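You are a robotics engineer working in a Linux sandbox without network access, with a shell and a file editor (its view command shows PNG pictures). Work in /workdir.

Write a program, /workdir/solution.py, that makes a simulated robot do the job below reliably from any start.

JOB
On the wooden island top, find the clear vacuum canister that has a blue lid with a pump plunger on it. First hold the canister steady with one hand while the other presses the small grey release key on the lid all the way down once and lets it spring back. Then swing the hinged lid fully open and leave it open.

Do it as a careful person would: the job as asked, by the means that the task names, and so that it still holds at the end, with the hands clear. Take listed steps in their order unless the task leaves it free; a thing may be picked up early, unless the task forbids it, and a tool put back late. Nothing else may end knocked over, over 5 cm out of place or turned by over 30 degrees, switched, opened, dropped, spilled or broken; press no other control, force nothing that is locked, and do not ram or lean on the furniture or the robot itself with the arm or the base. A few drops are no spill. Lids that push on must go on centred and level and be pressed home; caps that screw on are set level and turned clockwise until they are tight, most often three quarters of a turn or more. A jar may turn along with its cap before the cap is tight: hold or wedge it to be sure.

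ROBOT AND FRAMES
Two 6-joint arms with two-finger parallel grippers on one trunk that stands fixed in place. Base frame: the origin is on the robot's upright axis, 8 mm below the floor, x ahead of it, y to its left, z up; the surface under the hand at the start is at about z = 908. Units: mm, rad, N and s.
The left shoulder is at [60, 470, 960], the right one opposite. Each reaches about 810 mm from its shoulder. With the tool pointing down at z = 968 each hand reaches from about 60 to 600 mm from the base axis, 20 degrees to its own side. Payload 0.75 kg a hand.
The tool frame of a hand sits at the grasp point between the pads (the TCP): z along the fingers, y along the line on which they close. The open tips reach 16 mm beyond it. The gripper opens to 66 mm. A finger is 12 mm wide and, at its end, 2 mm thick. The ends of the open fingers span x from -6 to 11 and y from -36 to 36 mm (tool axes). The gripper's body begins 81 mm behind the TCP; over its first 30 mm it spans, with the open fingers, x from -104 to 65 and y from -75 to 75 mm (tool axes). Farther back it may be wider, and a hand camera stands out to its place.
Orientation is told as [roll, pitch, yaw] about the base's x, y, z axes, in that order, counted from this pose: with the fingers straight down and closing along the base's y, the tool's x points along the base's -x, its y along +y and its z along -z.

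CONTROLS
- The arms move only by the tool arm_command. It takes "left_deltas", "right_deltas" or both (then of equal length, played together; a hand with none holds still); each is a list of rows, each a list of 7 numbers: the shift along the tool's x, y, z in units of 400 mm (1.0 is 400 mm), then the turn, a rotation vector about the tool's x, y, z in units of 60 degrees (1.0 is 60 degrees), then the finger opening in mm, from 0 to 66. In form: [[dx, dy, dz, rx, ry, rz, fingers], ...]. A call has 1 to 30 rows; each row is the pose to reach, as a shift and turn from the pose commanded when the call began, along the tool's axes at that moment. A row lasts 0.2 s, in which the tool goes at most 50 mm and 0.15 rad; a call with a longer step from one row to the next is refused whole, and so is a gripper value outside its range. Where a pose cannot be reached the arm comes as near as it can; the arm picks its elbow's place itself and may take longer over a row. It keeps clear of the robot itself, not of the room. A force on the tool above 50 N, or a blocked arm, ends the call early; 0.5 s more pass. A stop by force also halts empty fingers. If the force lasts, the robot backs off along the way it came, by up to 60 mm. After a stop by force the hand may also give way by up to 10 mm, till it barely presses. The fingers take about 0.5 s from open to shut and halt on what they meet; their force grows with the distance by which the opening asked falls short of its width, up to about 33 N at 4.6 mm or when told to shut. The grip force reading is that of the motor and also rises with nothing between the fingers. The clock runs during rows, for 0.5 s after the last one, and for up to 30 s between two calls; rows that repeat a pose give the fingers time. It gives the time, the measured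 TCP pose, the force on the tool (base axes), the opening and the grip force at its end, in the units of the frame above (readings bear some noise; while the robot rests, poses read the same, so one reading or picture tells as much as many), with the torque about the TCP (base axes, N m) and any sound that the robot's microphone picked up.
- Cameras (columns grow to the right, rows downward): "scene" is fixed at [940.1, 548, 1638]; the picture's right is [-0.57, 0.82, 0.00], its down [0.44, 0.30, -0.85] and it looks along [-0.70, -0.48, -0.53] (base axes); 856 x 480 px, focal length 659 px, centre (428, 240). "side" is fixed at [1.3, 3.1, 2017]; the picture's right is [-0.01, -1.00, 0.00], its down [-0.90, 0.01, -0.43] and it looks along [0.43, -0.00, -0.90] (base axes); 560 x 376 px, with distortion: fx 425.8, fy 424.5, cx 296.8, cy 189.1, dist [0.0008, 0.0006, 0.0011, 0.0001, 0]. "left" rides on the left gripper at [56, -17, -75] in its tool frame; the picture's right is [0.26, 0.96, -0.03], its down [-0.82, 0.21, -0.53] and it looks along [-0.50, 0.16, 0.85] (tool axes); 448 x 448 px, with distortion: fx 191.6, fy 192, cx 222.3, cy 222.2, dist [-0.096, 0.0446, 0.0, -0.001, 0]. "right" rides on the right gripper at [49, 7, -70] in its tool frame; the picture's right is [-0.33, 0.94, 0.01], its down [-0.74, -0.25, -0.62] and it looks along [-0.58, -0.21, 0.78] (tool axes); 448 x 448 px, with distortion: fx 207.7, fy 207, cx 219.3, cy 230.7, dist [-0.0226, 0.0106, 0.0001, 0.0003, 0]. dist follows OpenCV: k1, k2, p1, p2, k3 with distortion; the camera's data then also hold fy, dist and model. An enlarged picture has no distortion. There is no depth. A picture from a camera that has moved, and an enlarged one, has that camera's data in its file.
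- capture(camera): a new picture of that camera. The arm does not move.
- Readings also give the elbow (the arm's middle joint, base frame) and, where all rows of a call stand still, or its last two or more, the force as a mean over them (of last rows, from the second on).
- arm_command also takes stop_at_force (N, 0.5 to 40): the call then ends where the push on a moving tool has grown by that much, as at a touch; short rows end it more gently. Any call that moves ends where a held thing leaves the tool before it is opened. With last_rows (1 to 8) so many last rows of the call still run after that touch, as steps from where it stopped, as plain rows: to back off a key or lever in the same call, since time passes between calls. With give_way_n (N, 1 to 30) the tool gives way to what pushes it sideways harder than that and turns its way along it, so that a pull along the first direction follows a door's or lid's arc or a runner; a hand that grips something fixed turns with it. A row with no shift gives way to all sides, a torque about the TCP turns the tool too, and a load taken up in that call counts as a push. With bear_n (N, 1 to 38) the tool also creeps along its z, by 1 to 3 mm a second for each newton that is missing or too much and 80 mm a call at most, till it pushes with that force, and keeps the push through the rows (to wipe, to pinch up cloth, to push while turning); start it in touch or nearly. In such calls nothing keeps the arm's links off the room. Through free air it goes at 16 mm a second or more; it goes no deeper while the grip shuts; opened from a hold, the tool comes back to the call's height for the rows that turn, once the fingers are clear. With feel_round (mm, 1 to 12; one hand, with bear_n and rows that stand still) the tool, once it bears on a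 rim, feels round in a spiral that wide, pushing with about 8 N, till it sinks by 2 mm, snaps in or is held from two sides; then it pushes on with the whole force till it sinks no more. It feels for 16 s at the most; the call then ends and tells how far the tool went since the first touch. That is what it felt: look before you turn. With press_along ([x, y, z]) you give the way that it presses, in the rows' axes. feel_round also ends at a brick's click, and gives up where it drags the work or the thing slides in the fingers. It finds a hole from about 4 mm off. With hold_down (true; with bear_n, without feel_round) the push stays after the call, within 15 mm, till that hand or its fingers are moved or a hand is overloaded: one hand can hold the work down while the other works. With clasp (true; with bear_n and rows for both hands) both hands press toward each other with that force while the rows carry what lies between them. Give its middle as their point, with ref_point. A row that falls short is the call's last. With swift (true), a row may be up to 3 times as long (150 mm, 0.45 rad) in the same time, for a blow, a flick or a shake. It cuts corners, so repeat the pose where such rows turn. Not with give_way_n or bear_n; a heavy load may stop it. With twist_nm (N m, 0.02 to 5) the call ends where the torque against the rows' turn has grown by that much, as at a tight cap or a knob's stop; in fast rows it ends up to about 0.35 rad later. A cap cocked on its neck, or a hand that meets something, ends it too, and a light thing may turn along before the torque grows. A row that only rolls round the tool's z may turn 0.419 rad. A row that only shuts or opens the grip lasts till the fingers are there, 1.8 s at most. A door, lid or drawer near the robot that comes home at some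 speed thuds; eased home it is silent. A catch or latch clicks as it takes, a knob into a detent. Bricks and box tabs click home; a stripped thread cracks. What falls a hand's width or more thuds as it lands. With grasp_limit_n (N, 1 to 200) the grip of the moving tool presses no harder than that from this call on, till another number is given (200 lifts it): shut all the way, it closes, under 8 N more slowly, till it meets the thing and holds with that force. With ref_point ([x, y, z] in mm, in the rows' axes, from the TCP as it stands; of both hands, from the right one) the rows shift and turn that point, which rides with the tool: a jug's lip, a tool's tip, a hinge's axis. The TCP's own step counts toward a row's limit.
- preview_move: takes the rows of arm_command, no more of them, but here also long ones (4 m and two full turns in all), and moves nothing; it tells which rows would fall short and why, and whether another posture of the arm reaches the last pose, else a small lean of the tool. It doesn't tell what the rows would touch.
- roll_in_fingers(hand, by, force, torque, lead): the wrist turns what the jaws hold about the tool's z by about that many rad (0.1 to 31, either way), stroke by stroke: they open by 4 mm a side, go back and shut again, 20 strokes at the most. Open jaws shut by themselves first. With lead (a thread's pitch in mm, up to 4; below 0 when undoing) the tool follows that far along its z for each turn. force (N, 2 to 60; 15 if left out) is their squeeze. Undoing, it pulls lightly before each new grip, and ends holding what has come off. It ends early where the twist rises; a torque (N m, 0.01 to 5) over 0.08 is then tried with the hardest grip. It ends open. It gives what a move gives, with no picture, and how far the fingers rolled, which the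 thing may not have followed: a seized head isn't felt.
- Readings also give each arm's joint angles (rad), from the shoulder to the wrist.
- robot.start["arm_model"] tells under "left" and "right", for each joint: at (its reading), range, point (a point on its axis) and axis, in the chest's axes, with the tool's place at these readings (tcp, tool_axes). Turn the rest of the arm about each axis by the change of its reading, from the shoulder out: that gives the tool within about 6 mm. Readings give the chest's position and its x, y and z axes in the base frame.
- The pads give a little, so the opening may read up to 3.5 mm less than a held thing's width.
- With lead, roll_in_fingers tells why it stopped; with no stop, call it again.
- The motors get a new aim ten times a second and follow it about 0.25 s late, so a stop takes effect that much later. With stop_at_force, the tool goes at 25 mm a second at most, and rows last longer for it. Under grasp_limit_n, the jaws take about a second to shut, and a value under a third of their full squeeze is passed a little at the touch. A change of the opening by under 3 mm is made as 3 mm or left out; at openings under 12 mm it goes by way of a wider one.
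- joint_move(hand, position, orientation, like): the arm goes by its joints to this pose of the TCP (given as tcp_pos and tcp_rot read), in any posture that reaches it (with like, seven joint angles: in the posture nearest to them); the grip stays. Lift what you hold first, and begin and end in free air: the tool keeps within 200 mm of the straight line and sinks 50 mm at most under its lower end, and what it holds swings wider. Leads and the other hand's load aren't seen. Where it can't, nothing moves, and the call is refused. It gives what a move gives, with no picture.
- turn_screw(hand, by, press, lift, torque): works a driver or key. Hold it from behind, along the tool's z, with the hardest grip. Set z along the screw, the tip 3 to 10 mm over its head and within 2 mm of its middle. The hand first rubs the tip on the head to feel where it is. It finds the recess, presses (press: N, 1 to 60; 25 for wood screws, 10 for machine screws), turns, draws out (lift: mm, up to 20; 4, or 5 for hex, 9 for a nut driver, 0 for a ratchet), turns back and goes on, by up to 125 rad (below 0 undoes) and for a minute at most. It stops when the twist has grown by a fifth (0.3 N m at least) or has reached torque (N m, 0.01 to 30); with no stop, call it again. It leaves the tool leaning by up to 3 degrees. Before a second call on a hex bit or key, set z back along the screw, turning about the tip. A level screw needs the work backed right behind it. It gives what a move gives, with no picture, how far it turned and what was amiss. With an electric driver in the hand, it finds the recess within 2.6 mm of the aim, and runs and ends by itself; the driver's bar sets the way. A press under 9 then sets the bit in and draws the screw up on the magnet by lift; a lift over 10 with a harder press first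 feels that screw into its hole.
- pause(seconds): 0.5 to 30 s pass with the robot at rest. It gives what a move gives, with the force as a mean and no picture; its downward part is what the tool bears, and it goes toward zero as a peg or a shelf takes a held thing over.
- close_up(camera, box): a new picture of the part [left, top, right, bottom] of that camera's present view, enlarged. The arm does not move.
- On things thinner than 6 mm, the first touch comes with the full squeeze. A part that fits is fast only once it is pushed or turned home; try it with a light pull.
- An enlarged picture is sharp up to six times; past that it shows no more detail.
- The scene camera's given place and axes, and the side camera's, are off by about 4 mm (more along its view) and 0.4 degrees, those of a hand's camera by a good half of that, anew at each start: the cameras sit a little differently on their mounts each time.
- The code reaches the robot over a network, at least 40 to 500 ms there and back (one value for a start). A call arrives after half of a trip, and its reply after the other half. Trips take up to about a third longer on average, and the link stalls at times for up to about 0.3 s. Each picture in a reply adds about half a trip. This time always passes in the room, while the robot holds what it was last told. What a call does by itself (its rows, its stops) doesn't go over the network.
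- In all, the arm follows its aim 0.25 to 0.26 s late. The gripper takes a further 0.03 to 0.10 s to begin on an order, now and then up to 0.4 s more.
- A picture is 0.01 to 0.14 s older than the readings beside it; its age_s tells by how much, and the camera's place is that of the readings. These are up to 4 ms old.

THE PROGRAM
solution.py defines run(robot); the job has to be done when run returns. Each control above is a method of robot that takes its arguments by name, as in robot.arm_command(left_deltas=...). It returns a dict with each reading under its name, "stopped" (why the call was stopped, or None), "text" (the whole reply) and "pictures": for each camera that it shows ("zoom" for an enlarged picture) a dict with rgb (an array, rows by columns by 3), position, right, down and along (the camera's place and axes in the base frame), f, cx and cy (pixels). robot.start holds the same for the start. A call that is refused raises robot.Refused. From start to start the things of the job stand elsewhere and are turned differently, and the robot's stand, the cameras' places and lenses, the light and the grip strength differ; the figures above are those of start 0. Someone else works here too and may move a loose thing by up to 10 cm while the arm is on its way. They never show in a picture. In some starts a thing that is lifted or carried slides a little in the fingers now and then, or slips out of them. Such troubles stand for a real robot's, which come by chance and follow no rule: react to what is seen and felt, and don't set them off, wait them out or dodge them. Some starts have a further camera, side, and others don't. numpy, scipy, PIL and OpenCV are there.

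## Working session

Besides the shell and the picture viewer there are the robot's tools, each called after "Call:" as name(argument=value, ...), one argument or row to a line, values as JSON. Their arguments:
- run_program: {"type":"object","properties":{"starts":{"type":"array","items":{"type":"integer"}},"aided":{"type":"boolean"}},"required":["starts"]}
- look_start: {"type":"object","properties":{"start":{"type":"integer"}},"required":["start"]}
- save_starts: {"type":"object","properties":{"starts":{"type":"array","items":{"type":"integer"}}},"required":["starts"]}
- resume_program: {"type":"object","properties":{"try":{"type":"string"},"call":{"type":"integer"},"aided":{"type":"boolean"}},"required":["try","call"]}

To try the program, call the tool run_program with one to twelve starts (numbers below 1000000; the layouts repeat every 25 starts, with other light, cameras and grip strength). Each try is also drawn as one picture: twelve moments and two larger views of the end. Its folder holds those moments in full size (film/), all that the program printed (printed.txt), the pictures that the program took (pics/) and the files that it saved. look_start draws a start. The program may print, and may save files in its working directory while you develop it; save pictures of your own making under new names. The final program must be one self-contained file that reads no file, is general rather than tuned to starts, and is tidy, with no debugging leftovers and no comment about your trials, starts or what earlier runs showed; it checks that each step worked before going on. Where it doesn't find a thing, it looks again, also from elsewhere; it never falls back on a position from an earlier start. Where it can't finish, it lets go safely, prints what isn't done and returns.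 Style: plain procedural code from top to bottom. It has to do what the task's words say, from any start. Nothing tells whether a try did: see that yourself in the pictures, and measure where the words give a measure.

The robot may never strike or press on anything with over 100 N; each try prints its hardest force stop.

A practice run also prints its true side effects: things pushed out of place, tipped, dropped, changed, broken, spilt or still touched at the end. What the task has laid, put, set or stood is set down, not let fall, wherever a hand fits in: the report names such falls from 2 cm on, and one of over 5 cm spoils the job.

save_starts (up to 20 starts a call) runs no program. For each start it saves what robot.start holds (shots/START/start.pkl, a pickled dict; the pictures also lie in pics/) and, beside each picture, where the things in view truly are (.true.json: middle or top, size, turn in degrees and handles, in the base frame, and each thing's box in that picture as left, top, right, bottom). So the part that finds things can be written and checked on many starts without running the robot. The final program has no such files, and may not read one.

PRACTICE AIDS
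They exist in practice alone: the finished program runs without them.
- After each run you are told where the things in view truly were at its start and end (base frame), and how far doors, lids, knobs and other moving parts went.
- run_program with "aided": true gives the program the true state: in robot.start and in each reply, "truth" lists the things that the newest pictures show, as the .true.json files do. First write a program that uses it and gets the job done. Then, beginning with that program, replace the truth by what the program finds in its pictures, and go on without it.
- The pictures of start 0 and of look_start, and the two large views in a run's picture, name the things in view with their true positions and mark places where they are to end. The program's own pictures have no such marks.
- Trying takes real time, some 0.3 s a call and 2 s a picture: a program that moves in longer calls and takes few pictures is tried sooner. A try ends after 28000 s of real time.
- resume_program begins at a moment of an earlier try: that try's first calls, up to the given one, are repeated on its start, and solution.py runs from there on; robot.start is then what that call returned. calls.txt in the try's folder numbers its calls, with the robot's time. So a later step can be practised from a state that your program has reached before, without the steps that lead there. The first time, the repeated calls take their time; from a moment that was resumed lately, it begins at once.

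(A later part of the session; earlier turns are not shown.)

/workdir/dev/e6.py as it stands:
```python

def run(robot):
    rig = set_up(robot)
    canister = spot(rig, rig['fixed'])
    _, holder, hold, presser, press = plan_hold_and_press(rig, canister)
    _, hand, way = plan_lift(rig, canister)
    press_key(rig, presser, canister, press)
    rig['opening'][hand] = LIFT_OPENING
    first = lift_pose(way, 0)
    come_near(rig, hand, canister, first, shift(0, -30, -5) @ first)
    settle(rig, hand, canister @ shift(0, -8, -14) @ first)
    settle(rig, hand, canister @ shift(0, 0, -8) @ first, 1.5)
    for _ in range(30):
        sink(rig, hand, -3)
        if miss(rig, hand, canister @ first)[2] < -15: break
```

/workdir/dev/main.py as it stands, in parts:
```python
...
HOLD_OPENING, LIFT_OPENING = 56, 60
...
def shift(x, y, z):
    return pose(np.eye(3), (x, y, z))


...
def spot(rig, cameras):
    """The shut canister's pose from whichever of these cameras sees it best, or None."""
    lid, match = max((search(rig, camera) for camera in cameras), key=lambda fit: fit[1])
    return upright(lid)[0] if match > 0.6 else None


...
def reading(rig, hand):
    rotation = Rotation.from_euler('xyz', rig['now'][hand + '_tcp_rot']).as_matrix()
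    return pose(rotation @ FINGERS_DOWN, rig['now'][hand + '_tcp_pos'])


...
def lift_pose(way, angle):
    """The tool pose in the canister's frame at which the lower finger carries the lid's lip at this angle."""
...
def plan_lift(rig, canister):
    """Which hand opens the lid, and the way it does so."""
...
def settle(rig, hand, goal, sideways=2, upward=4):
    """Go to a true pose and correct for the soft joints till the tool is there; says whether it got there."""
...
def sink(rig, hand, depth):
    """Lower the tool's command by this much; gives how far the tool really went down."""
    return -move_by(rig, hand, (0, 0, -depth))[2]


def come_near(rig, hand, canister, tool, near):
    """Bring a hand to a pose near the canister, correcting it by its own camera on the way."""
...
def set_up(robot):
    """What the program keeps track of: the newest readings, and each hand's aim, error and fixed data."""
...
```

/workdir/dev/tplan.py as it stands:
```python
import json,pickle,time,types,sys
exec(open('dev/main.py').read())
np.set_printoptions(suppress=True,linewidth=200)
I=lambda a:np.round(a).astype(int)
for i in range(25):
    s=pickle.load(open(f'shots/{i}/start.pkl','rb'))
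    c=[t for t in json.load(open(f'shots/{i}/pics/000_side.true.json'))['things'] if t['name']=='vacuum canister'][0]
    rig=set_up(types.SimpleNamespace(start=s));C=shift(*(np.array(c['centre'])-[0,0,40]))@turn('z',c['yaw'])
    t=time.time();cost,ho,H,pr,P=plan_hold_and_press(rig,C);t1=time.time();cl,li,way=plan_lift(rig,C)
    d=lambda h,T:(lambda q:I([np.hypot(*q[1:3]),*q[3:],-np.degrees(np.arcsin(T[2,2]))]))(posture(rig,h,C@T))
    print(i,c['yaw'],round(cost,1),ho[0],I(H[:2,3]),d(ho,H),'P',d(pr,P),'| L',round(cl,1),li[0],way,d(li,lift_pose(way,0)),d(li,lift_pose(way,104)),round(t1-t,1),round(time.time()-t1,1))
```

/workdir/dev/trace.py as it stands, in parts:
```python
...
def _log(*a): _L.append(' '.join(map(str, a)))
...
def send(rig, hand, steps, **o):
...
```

```bash
cd /workdir && for d in $(ls -d runs/* | tail -2); do echo $d; grep -v -E "settle|swing" $d/trace.txt | cut -c1-170 | sed 's/move_b<*//; s/key -0.0//' | tail -12; done
```

```text
runs/013_start13
73.5 r sink 1 [-44.6 -66.8  68.5] [-42.9 -40.6 122.2] F [ 1 -1 -8] op 59.7 0.5  lid -0.0 [449.0, -5.0, 934.0] 9.0 0 
74.6 r sink 1 [-44.  -66.8  70.5] [-42.3 -40.6 124.1] F [ -1  -2 -10] op 59.7 0.4  lid -0.0 [449.0, -5.0, 934.0] 9.0 0 
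75.9 r sink 1 [-44.6 -66.9  71.2] [-42.7 -40.5 124.8] F [  1  -1 -11] op 59.8 1.0  lid 0.0 [449.0, -5.0, 934.0] 9.0 0 
77.0 r sink 1 [-45.  -66.6  71.3] [-42.8 -39.8 125.2] F [ -3  -2 -13] op 60.2 2.3  lid 0.1 [448.0, -5.0, 934.0] 9.0 0 
78.1 r sink 1 [-45.4 -66.4  71.2] [-43.1 -39.5 125. ] F [  0   0 -15] op 60.2 2.3  lid 0.1 [448.0, -5.0, 934.0] 9.0 0 
79.2 r sink 1 [-46.3 -65.8  72.8] [-43.9 -38.8 126.5] F [  0   2 -16] op 60.2 2.4  lid 0.1 [448.0, -5.0, 935.0] 9.0 1 
80.4 r sink 1 [-45.9 -65.5  74.8] [-43.6 -38.4 128.5] F [  2   2 -15] op 60.2 2.2  lid 0.1 [448.0, -5.0, 936.0] 9.0 2 
81.5 r sink 1 [-46.7 -65.5  78.7] [-44.4 -38.4 132.4] F [  1   1 -15] op 60.2 2.8  lid 0.1 [447.0, -6.0, 937.0] 9.0 3 
82.6 r sink 1 [-47.1 -65.6  81.2] [-44.7 -38.5 134.9] F [  1   2 -15] op 60.2 2.3  lid 0.1 [446.0, -6.0, 938.0] 9.0 4 
83.8 r sink 1 [-46.8 -65.3  84.3] [-44.5 -38.2 138. ] F [  0   2 -15] op 60.2 2.3  lid 0.1 [446.0, -7.0, 940.0] 10.0 5 
84.9 r sink 1 [-46.8 -65.2  87.5] [-44.4 -38.1 141.2] F [  0   2 -16] op 60.2 2.2  lid 0.1 [446.0, -7.0, 941.0] 10.0 7 
86.1 r sink 1 [-47.6 -65.4  90.6] [-45.3 -38.3 144.3] F [  0   1 -16] op 60.2 2.3  lid 0.1 [445.0, -8.0, 943.0] 11.0 8 
runs/013_start5
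52.2 l sink 1 [-46.5 -69.5  75.8] [-46.  -44.2 130.3] F [-2 -2 -8] op 60.1 0.4  lid -0.0 [504.0, 36.0, 933.0] -33.0 0 
53.0 l sink 1 [-46.6 -68.9  76.5] [-46.  -43.7 131.2] F [-3 -1 -8] op 60.2 0.4  lid -0.0 [504.0, 36.0, 933.0] -34.0 0 
53.7 l sink 1 [-47.2 -68.1  76.9] [-46.4 -43.  131.7] F [ -1  -4 -10] op 60.3 1.1  lid 0.0 [504.0, 37.0, 933.0] -34.0 0 
54.5 l sink 1 [-47.6 -67.8  76.9] [-46.3 -42.8 131.8] F [ -3   0 -11] op 60.3 0.9  lid 0.0 [504.0, 37.0, 933.0] -34.0 0 
55.3 l sink 1 [-47.8 -67.5  76.9] [-46.3 -42.5 132. ] F [  0  -6 -11] op 60.6 2.3  lid 0.1 [504.0, 37.0, 933.0] -34.0 0 
56.0 l sink 1 [-47.5 -67.1  77.6] [-46. -42. 133.] F [  0  -4 -14] op 60.8 1.6  lid 0.1 [504.0, 37.0, 934.0] -34.0 0 
56.8 l sink 1 [-47.4 -66.1  79.4] [-45.6 -41.2 134.9] F [ -1  -1 -14] op 60.8 2.4  lid 0.1 [504.0, 38.0, 935.0] -34.0 1 
57.5 l sink 1 [-47.5 -64.7  81.4] [-45.6 -39.9 136.9] F [ -2   0 -15] op 60.8 1.9  lid 0.1 [505.0, 38.0, 936.0] -34.0 2 
58.3 l sink 1 [-47.4 -63.   84.2] [-45.7 -38.1 139.7] F [  1  -2 -14] op 60.8 2.1  lid 0.1 [505.0, 39.0, 937.0] -34.0 3 
59.1 l sink 1 [-47.4 -62.   86.8] [-45.6 -37.3 142.3] F [  1   1 -16] op 60.8 1.8  lid 0.1 [505.0, 39.0, 938.0] -34.0 4 
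59.8 l sink 1 [-47.4 -61.7  89.1] [-45.6 -37.  144.6] F [ -1   1 -15] op 60.8 2.2  lid 0.1 [505.0, 39.0, 939.0] -33.0 5 
60.6 l sink 1 [-47.4 -61.8  92. ] [-45.7 -37.1 147.5] F [  0   2 -14] op 60.8 2.1  lid 0.1 [504.0, 39.0, 940.0] -33.0 6 
```

```bash
cd /workdir && sed -e '/press_key(rig/d' -e '/plan_hold/d' dev/e6.py > dev/e7.py && cat dev/main.py dev/e7.py dev/trace.py > solution.py; python3 dev/tplan.py | cut -c1-200 | sed 's/np.int64//g' | awk -F'|' '{split($1,a," "); print a[1],a[2],a[3],"|",$2}' | cut -c1-90
```

```text
0 -157.0 2.0 |  L 1.8 l (45, 25, -45, 180, 15, 0) [369 102  43 -15  17] [533  86  43   6  
1 -169.0 1.7 |  L 2.7 l (45, 15, 0, 0, 15, 0) [ 408 -110   38   36   15] [ 545 -104   28  
2 -121.0 2.5 |  L 1.8 r (45, 25, -45, 0, 15, 0) [507 -85  48  32  17] [532 -88  37   9   7
3 -117.0 2.2 |  L 1.4 r (45, 25, -30, 0, 15, 0) [496 -76  61  26  21] [523 -85  51   7   9
4 -174.0 1.5 |  L 1.4 l (45, 25, -15, 0, 0, 0) [398 -93  32  26  24] [553 -35  34 -45  24]
5 -32.0 2.4 |  L 1.9 l (-45, 25, 60, 180, 0, 0) [486  90  63 -46  12] [452  87  46 -30  12
6 -159.0 2.2 |  L 1.6 l (0, 25, 0, 0, 15, 0) [376 -91  39  23  25] [501 -88  32   4  10] 1
7 154.0 2.4 |  L 2.8 l (45, 25, -30, 0, 15, 0) [498 -82  41  22  21] [569 -74  33  -9   9]
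8 171.0 1.8 |  L 1.8 l (45, 15, -15, 0, 15, 0) [447 -99  47  33  14] [ 542 -103   36   15 
9 -29.0 2.1 |  L 1.4 r (-45, 25, 30, 0, 15, 0) [ 363 -101   37   17   21] [520 -86  35  -3
10 -161.0 2.0 |  L 2.2 l (45, 25, 0, 0, 15, 0) [424 -87  33  14  25] [555 -73  29 -14  10]
11 -55.0 2.4 |  L 1.7 l (-45, 25, 45, 180, 0, 0) [445  89  54 -41  17] [482  71  36  -7  1
12 25.0 4.9 |  L 2.0 r (-45, 25, 30, 180, 0, 0) [419  83  56 -35  21] [489  64  41   3  21
13 11.0 3.9 |  L 1.6 r (-45, 25, 15, 180, 0, 0) [415  83  48 -26  24] [537  52  42  23  24
14 46.0 4.5 |  L 3.4 r (-45, 25, 45, 180, -15, 0) [450  91  47 -40  17] [526  34  35  20  
15 -25.0 2.5 |  L 2.3 r (-45, 15, -15, 180, 15, 0) [398 104  46 -30  14] [542 100  38 -13 
16 158.0 1.2 |  L 1.8 l (45, 35, -30, 0, 0, 0) [376 -75  50  36  30] [462 -48  40 -12  30]
17 -5.0 3.1 |  L 1.8 r (-45, 25, 0, 180, 15, 0) [426  82  43 -14  25] [544  78  38   8  10
18 13.0 30.7 |  L 4.0 l (-45, 35, 60, 180, 0, 20) [542  72  92 -49  17] [371  92  71 -57  
19 -138.0 3.2 |  L 2.7 r (45, 25, -45, 0, 0, 0) [546 -77  66  28  17] [537 -70  53   8  17
20 -50.0 1.9 |  L 1.3 l (-45, 25, 45, 180, 0, 0) [494  82  63 -36  17] [497  73  48 -12  1
21 21.0 4.2 |  L 2.0 r (-45, 25, 30, 180, 0, 0) [388  88  49 -37  21] [483  59  34  11  21
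22 -139.0 2.7 |  L 1.1 r (45, 25, -30, 0, 0, -20) [515 -71  79  30  21] [445 -81  41  22  
23 -159.0 2.1 |  L 2.4 l (0, 15, 0, 0, 15, 0) [ 429 -102   42   29   15] [557 -96  32   8 
24 179.0 2.0 |  L 2.9 l (45, 15, -15, 0, 15, 0) [ 436 -109   38   39   14] [ 550 -106   26
```

Call:
run_program(
  starts=[3],
  aided=true,
)

```text
start 3: the program ran to its end; ended at 36 s after 29 calls; force stops 0; side effects: vacuum box lid is still touched; vacuum box lid was not taken as far as it goes; picture: runs/014_start3/film.png
truly, at the start (base frame, mm): vacuum canister middle [481.0, 16.0, 944.0], turned -117.0 degrees; vacuum release key middle [422.0, -10.0, 999.0], slid to -0.0 (shut 0.0, open 3.0); vacuum canister lid middle [475.0, 19.0, 992.0], turned to -0.0 degrees (shut 0.0, open 100.0); green shaker lid middle [603.0, -493.0, 1095.0], turned -90.0 degrees; green shaker bottle middle [603.0, -493.0, 986.0], turned -90.0 degrees; powder scoop middle [603.0, -355.0, 912.0], turned -85.0 degrees; kitchen scale tare button middle [555.0, -748.0, 923.0], slid to -0.0 (shut 0.0, open 2.0)
truly, at the end (base frame, mm): vacuum canister middle [482.0, 15.0, 944.0], turned -117.0 degrees; vacuum release key middle [425.0, -13.0, 1014.0], slid to -0.0 (shut 0.0, open 3.0); vacuum canister lid middle [477.0, 17.0, 1002.0], turned to 7.9 degrees (shut 0.0, open 100.0); vacuum pump plunger middle [495.0, 8.0, 1099.0], slid to -0.0 (shut 0.0, open 40.0); island left drawer middle [471.0, -128.0, 761.0], slid to 0.0 (shut 0.0, open 300.0); peach electrolytes pouch middle [778.0, -29.0, 1003.0], turned 172.0 degrees; berry collagen pouch middle [786.0, 44.0, 1006.0], turned 174.0 degrees; powder scoop middle [603.0, -355.0, 912.0], turned -85.0 degrees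; whey protein pouch middle [783.0, 112.0, 1006.0], turned 178.0 degrees; vanilla protein pouch middle [797.0, -94.0, 1010.0], turned 172.0 degrees; daily greens pouch middle [791.0, -160.0, 1008.0], turned 172.0 degrees
truly, parts that move: vacuum release key slides from 0 (shut) to 3 (open) mm: -0 at the start, -0 to -0 on the way, -0 at the end; vacuum canister lid turns from 0 (shut) to 100 (open) degrees: -0 at the start, -0 to 7.9 on the way, 7.9 at the end; kitchen scale tare button slides from 0 (shut) to 2 (open) mm: -0 at the start, -0 to -0 on the way, -0 at the end; vacuum pump plunger slides from 0 (shut) to 40 (open) mm: -0 at the start, -0 to -0 on the way, -0 at the end; island left drawer slides from 0 (shut) to 300 (open) mm: 0 at the start, 0 to 0 on the way, 0 at the end
```

```bash
cd /workdir && for d in $(ls -d runs/* | tail -1); do echo $d; grep -v -E "settle|swing" $d/trace.txt | cut -c1-170 | sed 's/move_b<*//; s/key -0.0//' | tail -11; done
```

```text
runs/014_start3
24.5 r sink 1 [ 45.5 -70.2  72.1] [ 45.3 -44.9 126.8] F [ 2 13 -5] op 60.2 0.7  lid -0.0 [481.0, 16.0, 944.0] -117.0 0 
25.6 r sink 1 [ 46.2 -70.1  72.6] [ 45.5 -45.  127.3] F [-1  3 -7] op 60.2 0.5  lid -0.0 [481.0, 16.0, 944.0] -117.0 0 
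26.7 r sink 1 [ 46.1 -70.2  75.3] [ 45.2 -45.2 130. ] F [-2  0 -8] op 60.2 0.1  lid -0.0 [481.0, 16.0, 944.0] -117.0 0 
27.8 r sink 1 [ 46.6 -70.2  76. ] [ 45.8 -45.  130.7] F [ 1  6 -8] op 60.2 1.0  lid 0.0 [481.0, 16.0, 944.0] -117.0 0 
28.9 r sink 1 [ 46.9 -70.1  76.2] [ 45.5 -44.9 130.9] F [  0   1 -11] op 60.2 0.7  lid 0.0 [481.0, 16.0, 944.0] -117.0 0 
30.0 r sink 1 [ 47.  -70.   76.2] [ 45.4 -44.6 131.1] F [  0   0 -12] op 60.5 1.4  lid 0.1 [481.0, 16.0, 944.0] -117.0 0 
31.1 r sink 1 [ 47.3 -69.4  76.1] [ 45.4 -44.  130.9] F [  1   3 -13] op 60.5 2.1  lid 0.1 [481.0, 16.0, 944.0] -117.0 0 
32.2 r sink 1 [ 47.3 -68.6  77.3] [ 45.2 -43.3 132.2] F [  0   0 -14] op 60.5 1.9  lid 0.1 [481.0, 15.0, 944.0] -117.0 0 
33.2 r sink 1 [ 47.9 -67.8  78.6] [ 45.7 -42.5 133.5] F [  1   1 -15] op 60.5 1.9  lid 0.1 [481.0, 15.0, 945.0] -117.0 1 
34.3 r sink 1 [ 47.7 -67.1  80. ] [ 45.4 -41.7 134.8] F [  2   1 -15] op 60.5 2.1  lid 0.1 [482.0, 15.0, 946.0] -117.0 2 
35.4 r sink 1 [ 47.7 -67.3  96.3] [ 46.5 -42.2 151. ] F [ 0 -2 -9] op 60.2 0.3  lid 7.9 [482.0, 15.0, 944.0] -117.0 0 
```

```bash
cd /workdir && cat > dev/e8.py <<'E'

def run(robot):
    rig = set_up(robot)
    canister = spot(rig, rig['fixed'])
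    _, hand, way = plan_lift(rig, canister)
    rig['opening'][hand] = LIFT_OPENING
    first = lift_pose(way, 0)
    come_near(rig, hand, canister, first, shift(0, -30, -5) @ first)
    settle(rig, hand, canister @ shift(0, -8, -14) @ first)
    for rows in ((25, 49), (49,), (70, 50), (100, 45), (140, 30)):
        settle(rig, hand, canister @ shift(0, 0, -36) @ first, 1.5)
        for _ in range(10):
            if sink(rig, hand, -4) < -2: break
        before = reading(rig, hand)
        _log('stroke', rows)
        send(rig, hand, [inv(before) @ shift(0, 0, z) @ before for z in rows], swift=rows[0] > 50)
        lid = [t for t in rig['now']['truth'] if t['name'] == 'vacuum canister lid'][0]['now']
        if lid > 1: break
    settle(rig, hand, canister @ shift(0, 0, -10) @ first, 1.5)
    sink(rig, hand, 1)
E
cat dev/main.py dev/e8.py dev/trace.py > solution.py
```

```text
(no output)
```

Call:
run_program(
  starts=[0,5,8,13],
  aided=true,
)

```text
start 0: the program ran to its end; ended at 62 s after 57 calls; force stops 0; side effects: vacuum box lid was not taken as far as it goes; the hand isn't clear of vacuum box release; picture: runs/015_start0/film.png
truly, at the start (base frame, mm): vacuum canister middle [474.0, 55.0, 948.0], turned -157.0 degrees; vacuum release key middle [412.0, 73.0, 1003.0], slid to -0.0 (shut 0.0, open 3.0); vacuum canister lid middle [471.0, 61.0, 996.0], turned to -0.0 degrees (shut 0.0, open 100.0); kitchen scale tare button middle [543.0, -463.0, 927.0], slid to -0.0 (shut 0.0, open 2.0); green shaker lid middle [596.0, -209.0, 1099.0], turned -92.0 degrees; kitchen scale middle [631.0, -410.0, 917.0], turned -92.0 degrees; orange half middle [568.0, -694.0, 926.0], turned -92.0 degrees; island right drawer middle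 [455.0, -420.0, 765.0], slid to 0.0 (shut 0.0, open 300.0); green shaker bottle middle [596.0, -209.0, 990.0], turned -92.0 degrees; juice glass middle [676.0, -577.0, 951.0], turned -92.0 degrees
truly, at the end (base frame, mm): vacuum canister middle [476.0, 48.0, 948.0], turned -155.0 degrees; vacuum release key middle [414.0, 63.0, 1003.0], slid to -0.0 (shut 0.0, open 3.0); vacuum canister lid middle [473.0, 54.0, 996.0], turned to -0.0 degrees (shut 0.0, open 100.0); vacuum pump plunger middle [476.0, 48.0, 1095.0], slid to -0.0 (shut 0.0, open 40.0); island left drawer middle [471.0, 159.0, 765.0], slid to 0.0 (shut 0.0, open 300.0); powder scoop middle [555.0, -96.0, 916.0], turned -126.0 degrees; kitchen scale tare button middle [543.0, -463.0, 927.0], slid to -0.0 (shut 0.0, open 2.0); green shaker bottle middle [596.0, -209.0, 990.0], turned -92.0 degrees; green shaker lid middle [596.0, -209.0, 1099.0], turned -92.0 degrees; daily greens pouch middle [791.0, 121.0, 1012.0], turned 170.0 degrees; cocoa protein pouch middle [793.0, 46.0, 1013.0], turned 170.0 degrees; vanilla protein pouch middle [798.0, 187.0, 1014.0], turned 170.0 degrees; kitchen scale middle [631.0, -410.0, 917.0], turned -92.0 degrees; peach electrolytes pouch middle [781.0, 252.0, 1007.0], turned 170.0 degrees; orange half middle [568.0, -694.0, 926.0], turned -92.0 degrees; island right drawer middle [455.0, -420.0, 765.0], slid to 0.0 (shut 0.0, open 300.0)
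truly, parts that move: vacuum release key slides from 0 (shut) to 3 (open) mm: -0 at the start, -0 to -0 on the way, -0 at the end; vacuum canister lid turns from 0 (shut) to 100 (open) degrees: -0 at the start, -0 to 0.1 on the way, -0 at the end; kitchen scale tare button slides from 0 (shut) to 2 (open) mm: -0 at the start, -0 to -0 on the way, -0 at the end; island right drawer slides from 0 (shut) to 300 (open) mm: 0 at the start, 0 to 0 on the way, 0 at the end; vacuum pump plunger slides from 0 (shut) to 40 (open) mm: -0 at the start, -0 to -0 on the way, -0 at the end; island left drawer slides from 0 (shut) to 300 (open) mm: 0 at the start, 0 to 0 on the way, 0 at the end

start 5: the program ran to its end; ended at 61 s after 59 calls; force stops 0; side effects: vacuum box lid was not taken as far as it goes; the hand isn't clear of vacuum box lid; picture: runs/015_start5/film.png
truly, at the start (base frame, mm): vacuum canister middle [501.0, 32.0, 933.0], turned -32.0 degrees; vacuum release key middle [523.0, -28.0, 988.0], slid to -0.0 (shut 0.0, open 3.0); vacuum canister lid middle [498.0, 27.0, 981.0], turned to -0.0 degrees (shut 0.0, open 100.0); green shaker lid middle [673.0, -454.0, 1085.0], turned -91.0 degrees; green shaker bottle middle [673.0, -454.0, 976.0], turned -91.0 degrees
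truly, at the end (base frame, mm): vacuum canister middle [505.0, 38.0, 933.0], turned -34.0 degrees; vacuum release key middle [525.0, -22.0, 993.0], slid to -0.0 (shut 0.0, open 3.0); vacuum canister lid middle [502.0, 33.0, 985.0], turned to 2.6 degrees (shut 0.0, open 100.0); vacuum pump plunger middle [508.0, 42.0, 1084.0], slid to -0.0 (shut 0.0, open 40.0); island left drawer middle [545.0, -87.0, 751.0], slid to 0.0 (shut 0.0, open 300.0); green shaker lid middle [673.0, -454.0, 1085.0], turned -91.0 degrees; powder scoop middle [674.0, -316.0, 901.0], turned -86.0 degrees; green shaker bottle middle [673.0, -454.0, 976.0], turned -91.0 degrees; peach electrolytes pouch middle [853.0, 8.0, 992.0], turned 171.0 degrees; berry collagen pouch middle [862.0, 81.0, 996.0], turned 173.0 degrees
truly, parts that move: vacuum release key slides from 0 (shut) to 3 (open) mm: -0 at the start, -0 to -0 on the way, -0 at the end; vacuum canister lid turns from 0 (shut) to 100 (open) degrees: -0 at the start, -0 to 7.9 on the way, 2.6 at the end; vacuum pump plunger slides from 0 (shut) to 40 (open) mm: -0 at the start, -0 to -0 on the way, -0 at the end; island left drawer slides from 0 (shut) to 300 (open) mm: 0 at the start, 0 to 0 on the way, 0 at the end

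start 8: the program ran to its end; ended at 88 s after 68 calls; force stops 0; side effects: vacuum box lid was not taken as far as it goes; the hand isn't clear of vacuum box lid; picture: runs/015_start8/film.png
truly, at the start (base frame, mm): vacuum canister middle [474.0, -54.0, 933.0], turned 171.0 degrees; vacuum release key middle [431.0, -6.0, 988.0], slid to -0.0 (shut 0.0, open 3.0); vacuum canister lid middle [475.0, -48.0, 981.0], turned to -0.0 degrees (shut 0.0, open 100.0); green shaker lid middle [694.0, -409.0, 1084.0], turned -87.0 degrees; green shaker bottle middle [694.0, -409.0, 975.0], turned -87.0 degrees
truly, at the end (base frame, mm): vacuum canister middle [484.0, -61.0, 933.0], turned 166.0 degrees; vacuum release key middle [445.0, -11.0, 993.0], slid to -0.0 (shut 0.0, open 3.0); vacuum canister lid middle [486.0, -55.0, 984.0], turned to 2.6 degrees (shut 0.0, open 100.0); vacuum pump plunger middle [483.0, -66.0, 1083.0], slid to -0.0 (shut 0.0, open 40.0); island left drawer middle [538.0, -53.0, 750.0], slid to 0.0 (shut 0.0, open 300.0); powder scoop middle [684.0, -271.0, 900.0], turned -81.0 degrees; peach electrolytes pouch middle [838.0, 66.0, 992.0], turned 175.0 degrees; green shaker lid middle [694.0, -409.0, 1084.0], turned -87.0 degrees; berry collagen pouch middle [841.0, 139.0, 995.0], turned 177.0 degrees; vanilla protein pouch middle [860.0, 3.0, 999.0], turned 175.0 degrees; daily greens pouch middle [859.0, -64.0, 997.0], turned 175.0 degrees; whey protein pouch middle [834.0, 207.0, 995.0], turned -179.0 degrees; green shaker bottle middle [694.0, -409.0, 975.0], turned -87.0 degrees
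truly, parts that move: vacuum release key slides from 0 (shut) to 3 (open) mm: -0 at the start, -0 to -0 on the way, -0 at the end; vacuum canister lid turns from 0 (shut) to 100 (open) degrees: -0 at the start, -0 to 7.8 on the way, 2.6 at the end; vacuum pump plunger slides from 0 (shut) to 40 (open) mm: -0 at the start, -0 to -0 on the way, -0 at the end; island left drawer slides from 0 (shut) to 300 (open) mm: 0 at the start, 0 to 0 on the way, 0 at the end

start 13: the program ran to its end; ended at 59 s after 42 calls; force stops 0; side effects: vacuum box lid was not taken as far as it goes; the hand isn't clear of vacuum box; picture: runs/015_start13/film.png
truly, at the start (base frame, mm): vacuum canister middle [449.0, -8.0, 934.0], turned 11.0 degrees; vacuum release key middle [506.0, -38.0, 989.0], slid to -0.0 (shut 0.0, open 3.0); vacuum canister lid middle [451.0, -14.0, 982.0], turned to -0.0 degrees (shut 0.0, open 100.0); kitchen scale tare button middle [619.0, -448.0, 913.0], slid to -0.0 (shut 0.0, open 2.0)
truly, at the end (base frame, mm): vacuum canister middle [456.0, 1.0, 934.0], turned 12.0 degrees; vacuum release key middle [514.0, -27.0, 994.0], slid to -0.0 (shut 0.0, open 3.0); vacuum canister lid middle [458.0, -5.0, 985.0], turned to 2.6 degrees (shut 0.0, open 100.0); vacuum pump plunger middle [455.0, 6.0, 1084.0], slid to -0.0 (shut 0.0, open 40.0); green shaker bottle middle [653.0, -199.0, 976.0], turned -113.0 degrees; powder scoop middle [678.0, -37.0, 902.0], turned -45.0 degrees; green shaker lid middle [653.0, -199.0, 1085.0], turned -113.0 degrees; island left drawer middle [504.0, 167.0, 751.0], slid to 0.0 (shut 0.0, open 300.0); protein tub lid middle [785.0, -201.0, 1009.0], turned -88.0 degrees; protein tub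 middle [785.0, -201.0, 954.0], turned -88.0 degrees; island right drawer middle [528.0, -411.0, 751.0], slid to 0.0 (shut 0.0, open 300.0); kitchen scale tare button middle [619.0, -448.0, 913.0], slid to -0.0 (shut 0.0, open 2.0); kitchen scale middle [703.0, -390.0, 903.0], turned -88.0 degrees; coffee protein pouch middle [846.0, 12.0, 994.0], turned 174.0 degrees
truly, parts that move: vacuum release key slides from 0 (shut) to 3 (open) mm: -0 at the start, -0 to -0 on the way, -0 at the end; vacuum canister lid turns from 0 (shut) to 100 (open) degrees: -0 at the start, -0 to 10 on the way, 2.6 at the end; kitchen scale tare button slides from 0 (shut) to 2 (open) mm: -0 at the start, -0 to -0 on the way, -0 at the end; vacuum pump plunger slides from 0 (shut) to 40 (open) mm: -0 at the start, -0 to -0 on the way, -0 at the end; island right drawer slides from 0 (shut) to 300 (open) mm: 0 at the start, 0 to 0 on the way, 0 at the end; island left drawer slides from 0 (shut) to 300 (open) mm: 0 at the start, 0 to 0 on the way, 0 at the end
```

```bash
cd /workdir && for d in $(ls -d runs/* | tail -4); do echo $d; (grep -B1 -A1 stroke $d/trace.txt; tail -1 $d/trace.txt) | grep -v '^--' | cut -c1-170 | sed -E 's/move_b<*//; s/key -0.0//; s/\] \[[^]]*\] F/] F/' ; done
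```

```text
runs/015_start0
21.9 l sink 2 [ 45.3 -69.9  47.8] F [-1  1 -9] op 60.1 0.2  lid -0.0 [474.0, 55.0, 948.0] -157.0 0 
stroke (25, 49)
22.9 l  2 [ 45.9 -71.4  84.8] F [  0  -1 -16] op 60.6 1.6  lid 0.1 [471.0, 56.0, 951.0] -157.0 3 
31.4 l sink 2 [ 43.4 -72.7  40.1] F [ -2   2 -10] op 60.1 0.0  lid -0.0 [475.0, 51.0, 948.0] -156.0 0 
stroke (49,)
32.2 l  1 [ 43.2 -73.5  88.4] F [-2  2 -8] op 60.1 0.0  lid -0.0 [475.0, 51.0, 948.0] -156.0 0 
40.4 l sink 2 [ 44.6 -73.2  39.5] F [-2  1 -9] op 60.1 0.1  lid -0.0 [477.0, 48.0, 948.0] -154.0 0 
stroke (70, 50)
41.4 l  2 [ 44.8 -71.7  96.9] F [ 2 -4 -2] op 60.1 0.0  lid -0.0 [477.0, 48.0, 948.0] -154.0 0 
50.3 l sink 2 [ 44.8 -73.2  44.2] F [ -1   1 -10] op 60.1 0.0  lid -0.0 [477.0, 48.0, 948.0] -154.0 0 
stroke (100, 45)
51.3 l  2 [ 45.8 -71.4 109.7] F [ 1 -2  5] op 60.1 0.0  lid -0.0 [477.0, 48.0, 948.0] -154.0 0 
58.9 l sink 2 [ 43.7 -74.3  42.8] F [ -2   1 -10] op 60.1 0.1  lid -0.0 [476.0, 48.0, 948.0] -155.0 0 
stroke (140, 30)
59.9 l  2 [ 44.6 -71.9  95.8] F [ 3 -2  5] op 60.1 0.1  lid -0.0 [476.0, 48.0, 948.0] -155.0 0 
61.9 l sink 1 [ 45.5 -69.6  61.8] F [ 2 -2  6] op 60.1 0.2  lid -0.0 [476.0, 48.0, 948.0] -155.0 0 
runs/015_start13
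24.9 r sink 2 [-49.3 -66.7  39.1] F [-1 -1 -8] op 60.0 0.1  lid -0.0 [449.0, -5.0, 934.0] 9.0 0 
stroke (25, 49)
26.2 r  2 [-50.1 -66.6  77.4] F [  0   1 -16] op 60.5 2.0  lid 0.1 [448.0, -6.0, 937.0] 10.0 3 
38.5 r sink 2 [-47.8 -66.9  40.8] F [-2 -1 -8] op 60.0 0.1  lid -0.0 [452.0, -1.0, 934.0] 10.0 0 
stroke (49,)
39.7 r  1 [-49.4 -68.7  76.9] F [  0   1 -15] op 60.7 2.4  lid 0.1 [451.0, -4.0, 936.0] 11.0 2 
53.1 r sink 2 [-48.7 -66.3  41.6] F [-1 -3 -8] op 60.0 0.0  lid -0.0 [456.0, 1.0, 934.0] 12.0 0 
stroke (70, 50)
54.5 r  2 [-47.6 -66.5  96.5] F [ 4  2 -4] op 60.2 0.5  lid 10.0 [456.0, 1.0, 934.0] 12.0 0 
59.1 r sink 1 [-44.7 -67.3  63.4] F [ 0 -1  7] op 60.0 0.0  lid 2.6 [456.0, 1.0, 934.0] 12.0 0 
runs/015_start5
26.6 l sink 2 [-46.6 -68.3  45.8] F [-2 -3 -8] op 60.1 0.6  lid -0.0 [504.0, 37.0, 933.0] -34.0 0 
stroke (25, 49)
27.6 l  2 [-47.7 -65.   80.2] F [ -1   0 -14] op 60.8 2.3  lid 0.1 [504.0, 38.0, 935.0] -34.0 1 
40.1 l sink 2 [-45.4 -70.6  46.8] F [ 1 -1 -6] op 60.1 0.1  lid -0.0 [505.0, 35.0, 933.0] -33.0 0 
stroke (49,)
40.9 l  1 [-48.2 -68.7  80.7] F [ -1   1 -14] op 60.6 2.0  lid 0.1 [504.0, 35.0, 935.0] -33.0 1 
55.4 l sink 2 [-47.8 -68.8  47.3] F [  4 -14  -7] op 60.1 0.1  lid -0.0 [505.0, 37.0, 933.0] -33.0 0 
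stroke (70, 50)
56.4 l  2 [-49.7 -64.9  97.7] F [-6  8 -5] op 60.1 0.3  lid 7.9 [505.0, 38.0, 933.0] -34.0 0 
60.6 l sink 1 [-42.9 -72.8  67.8] F [ 3 -4  5] op 60.1 0.0  lid 2.6 [505.0, 38.0, 933.0] -34.0 0 
runs/015_start8
28.2 l sink 2 [ 44.2 -67.   46.4] F [ 0  3 -9] op 60.1 0.3  lid -0.0 [474.0, -54.0, 933.0] 171.0 0 
stroke (25, 49)
29.4 l  2 [ 45.4 -67.4  82.1] F [  4  -1 -15] op 60.9 2.2  lid 0.1 [473.0, -52.0, 934.0] 171.0 1 
42.0 l sink 2 [ 47.  -67.3  39.3] F [ 2  0 -8] op 60.1 0.1  lid -0.0 [478.0, -57.0, 933.0] 169.0 0 
stroke (49,)
43.0 l  1 [ 48.7 -67.1  78.1] F [  1   1 -13] op 60.7 1.1  lid 0.0 [478.0, -57.0, 933.0] 169.0 0 
55.2 l sink 2 [ 46.2 -68.1  37.8] F [ 0  1 -9] op 60.1 0.1  lid -0.0 [479.0, -58.0, 933.0] 168.0 0 
stroke (70, 50)
56.4 l  2 [ 47.8 -68.8  87.3] F [ 7 -4 -7] op 60.9 2.5  lid 0.0 [478.0, -55.0, 937.0] 168.0 4 
67.6 l sink 2 [ 47.7 -68.1  37.5] F [ 1  2 -9] op 60.1 0.1  lid -0.0 [483.0, -60.0, 933.0] 167.0 0 
stroke (100, 45)
68.8 l  2 [ 48.2 -68.1 101.1] F [1 1 3] op 60.9 2.2  lid 0.0 [481.0, -55.0, 943.0] 164.0 10 
79.0 l sink 2 [ 49.9 -68.3  38.9] F [ 1  0 -9] op 60.1 0.1  lid -0.0 [485.0, -61.0, 933.0] 166.0 0 
stroke (140, 30)
80.2 l  2 [ 51.  -69.8  98.2] F [ 2 -2  4] op 60.1 0.1  lid 7.8 [484.0, -61.0, 933.0] 166.0 0 
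87.7 l sink 1 [ 46.7 -68.1  66.7] F [ 2  1 -9] op 60.1 0.1  lid 2.6 [484.0, -61.0, 933.0] 166.0 0 
```

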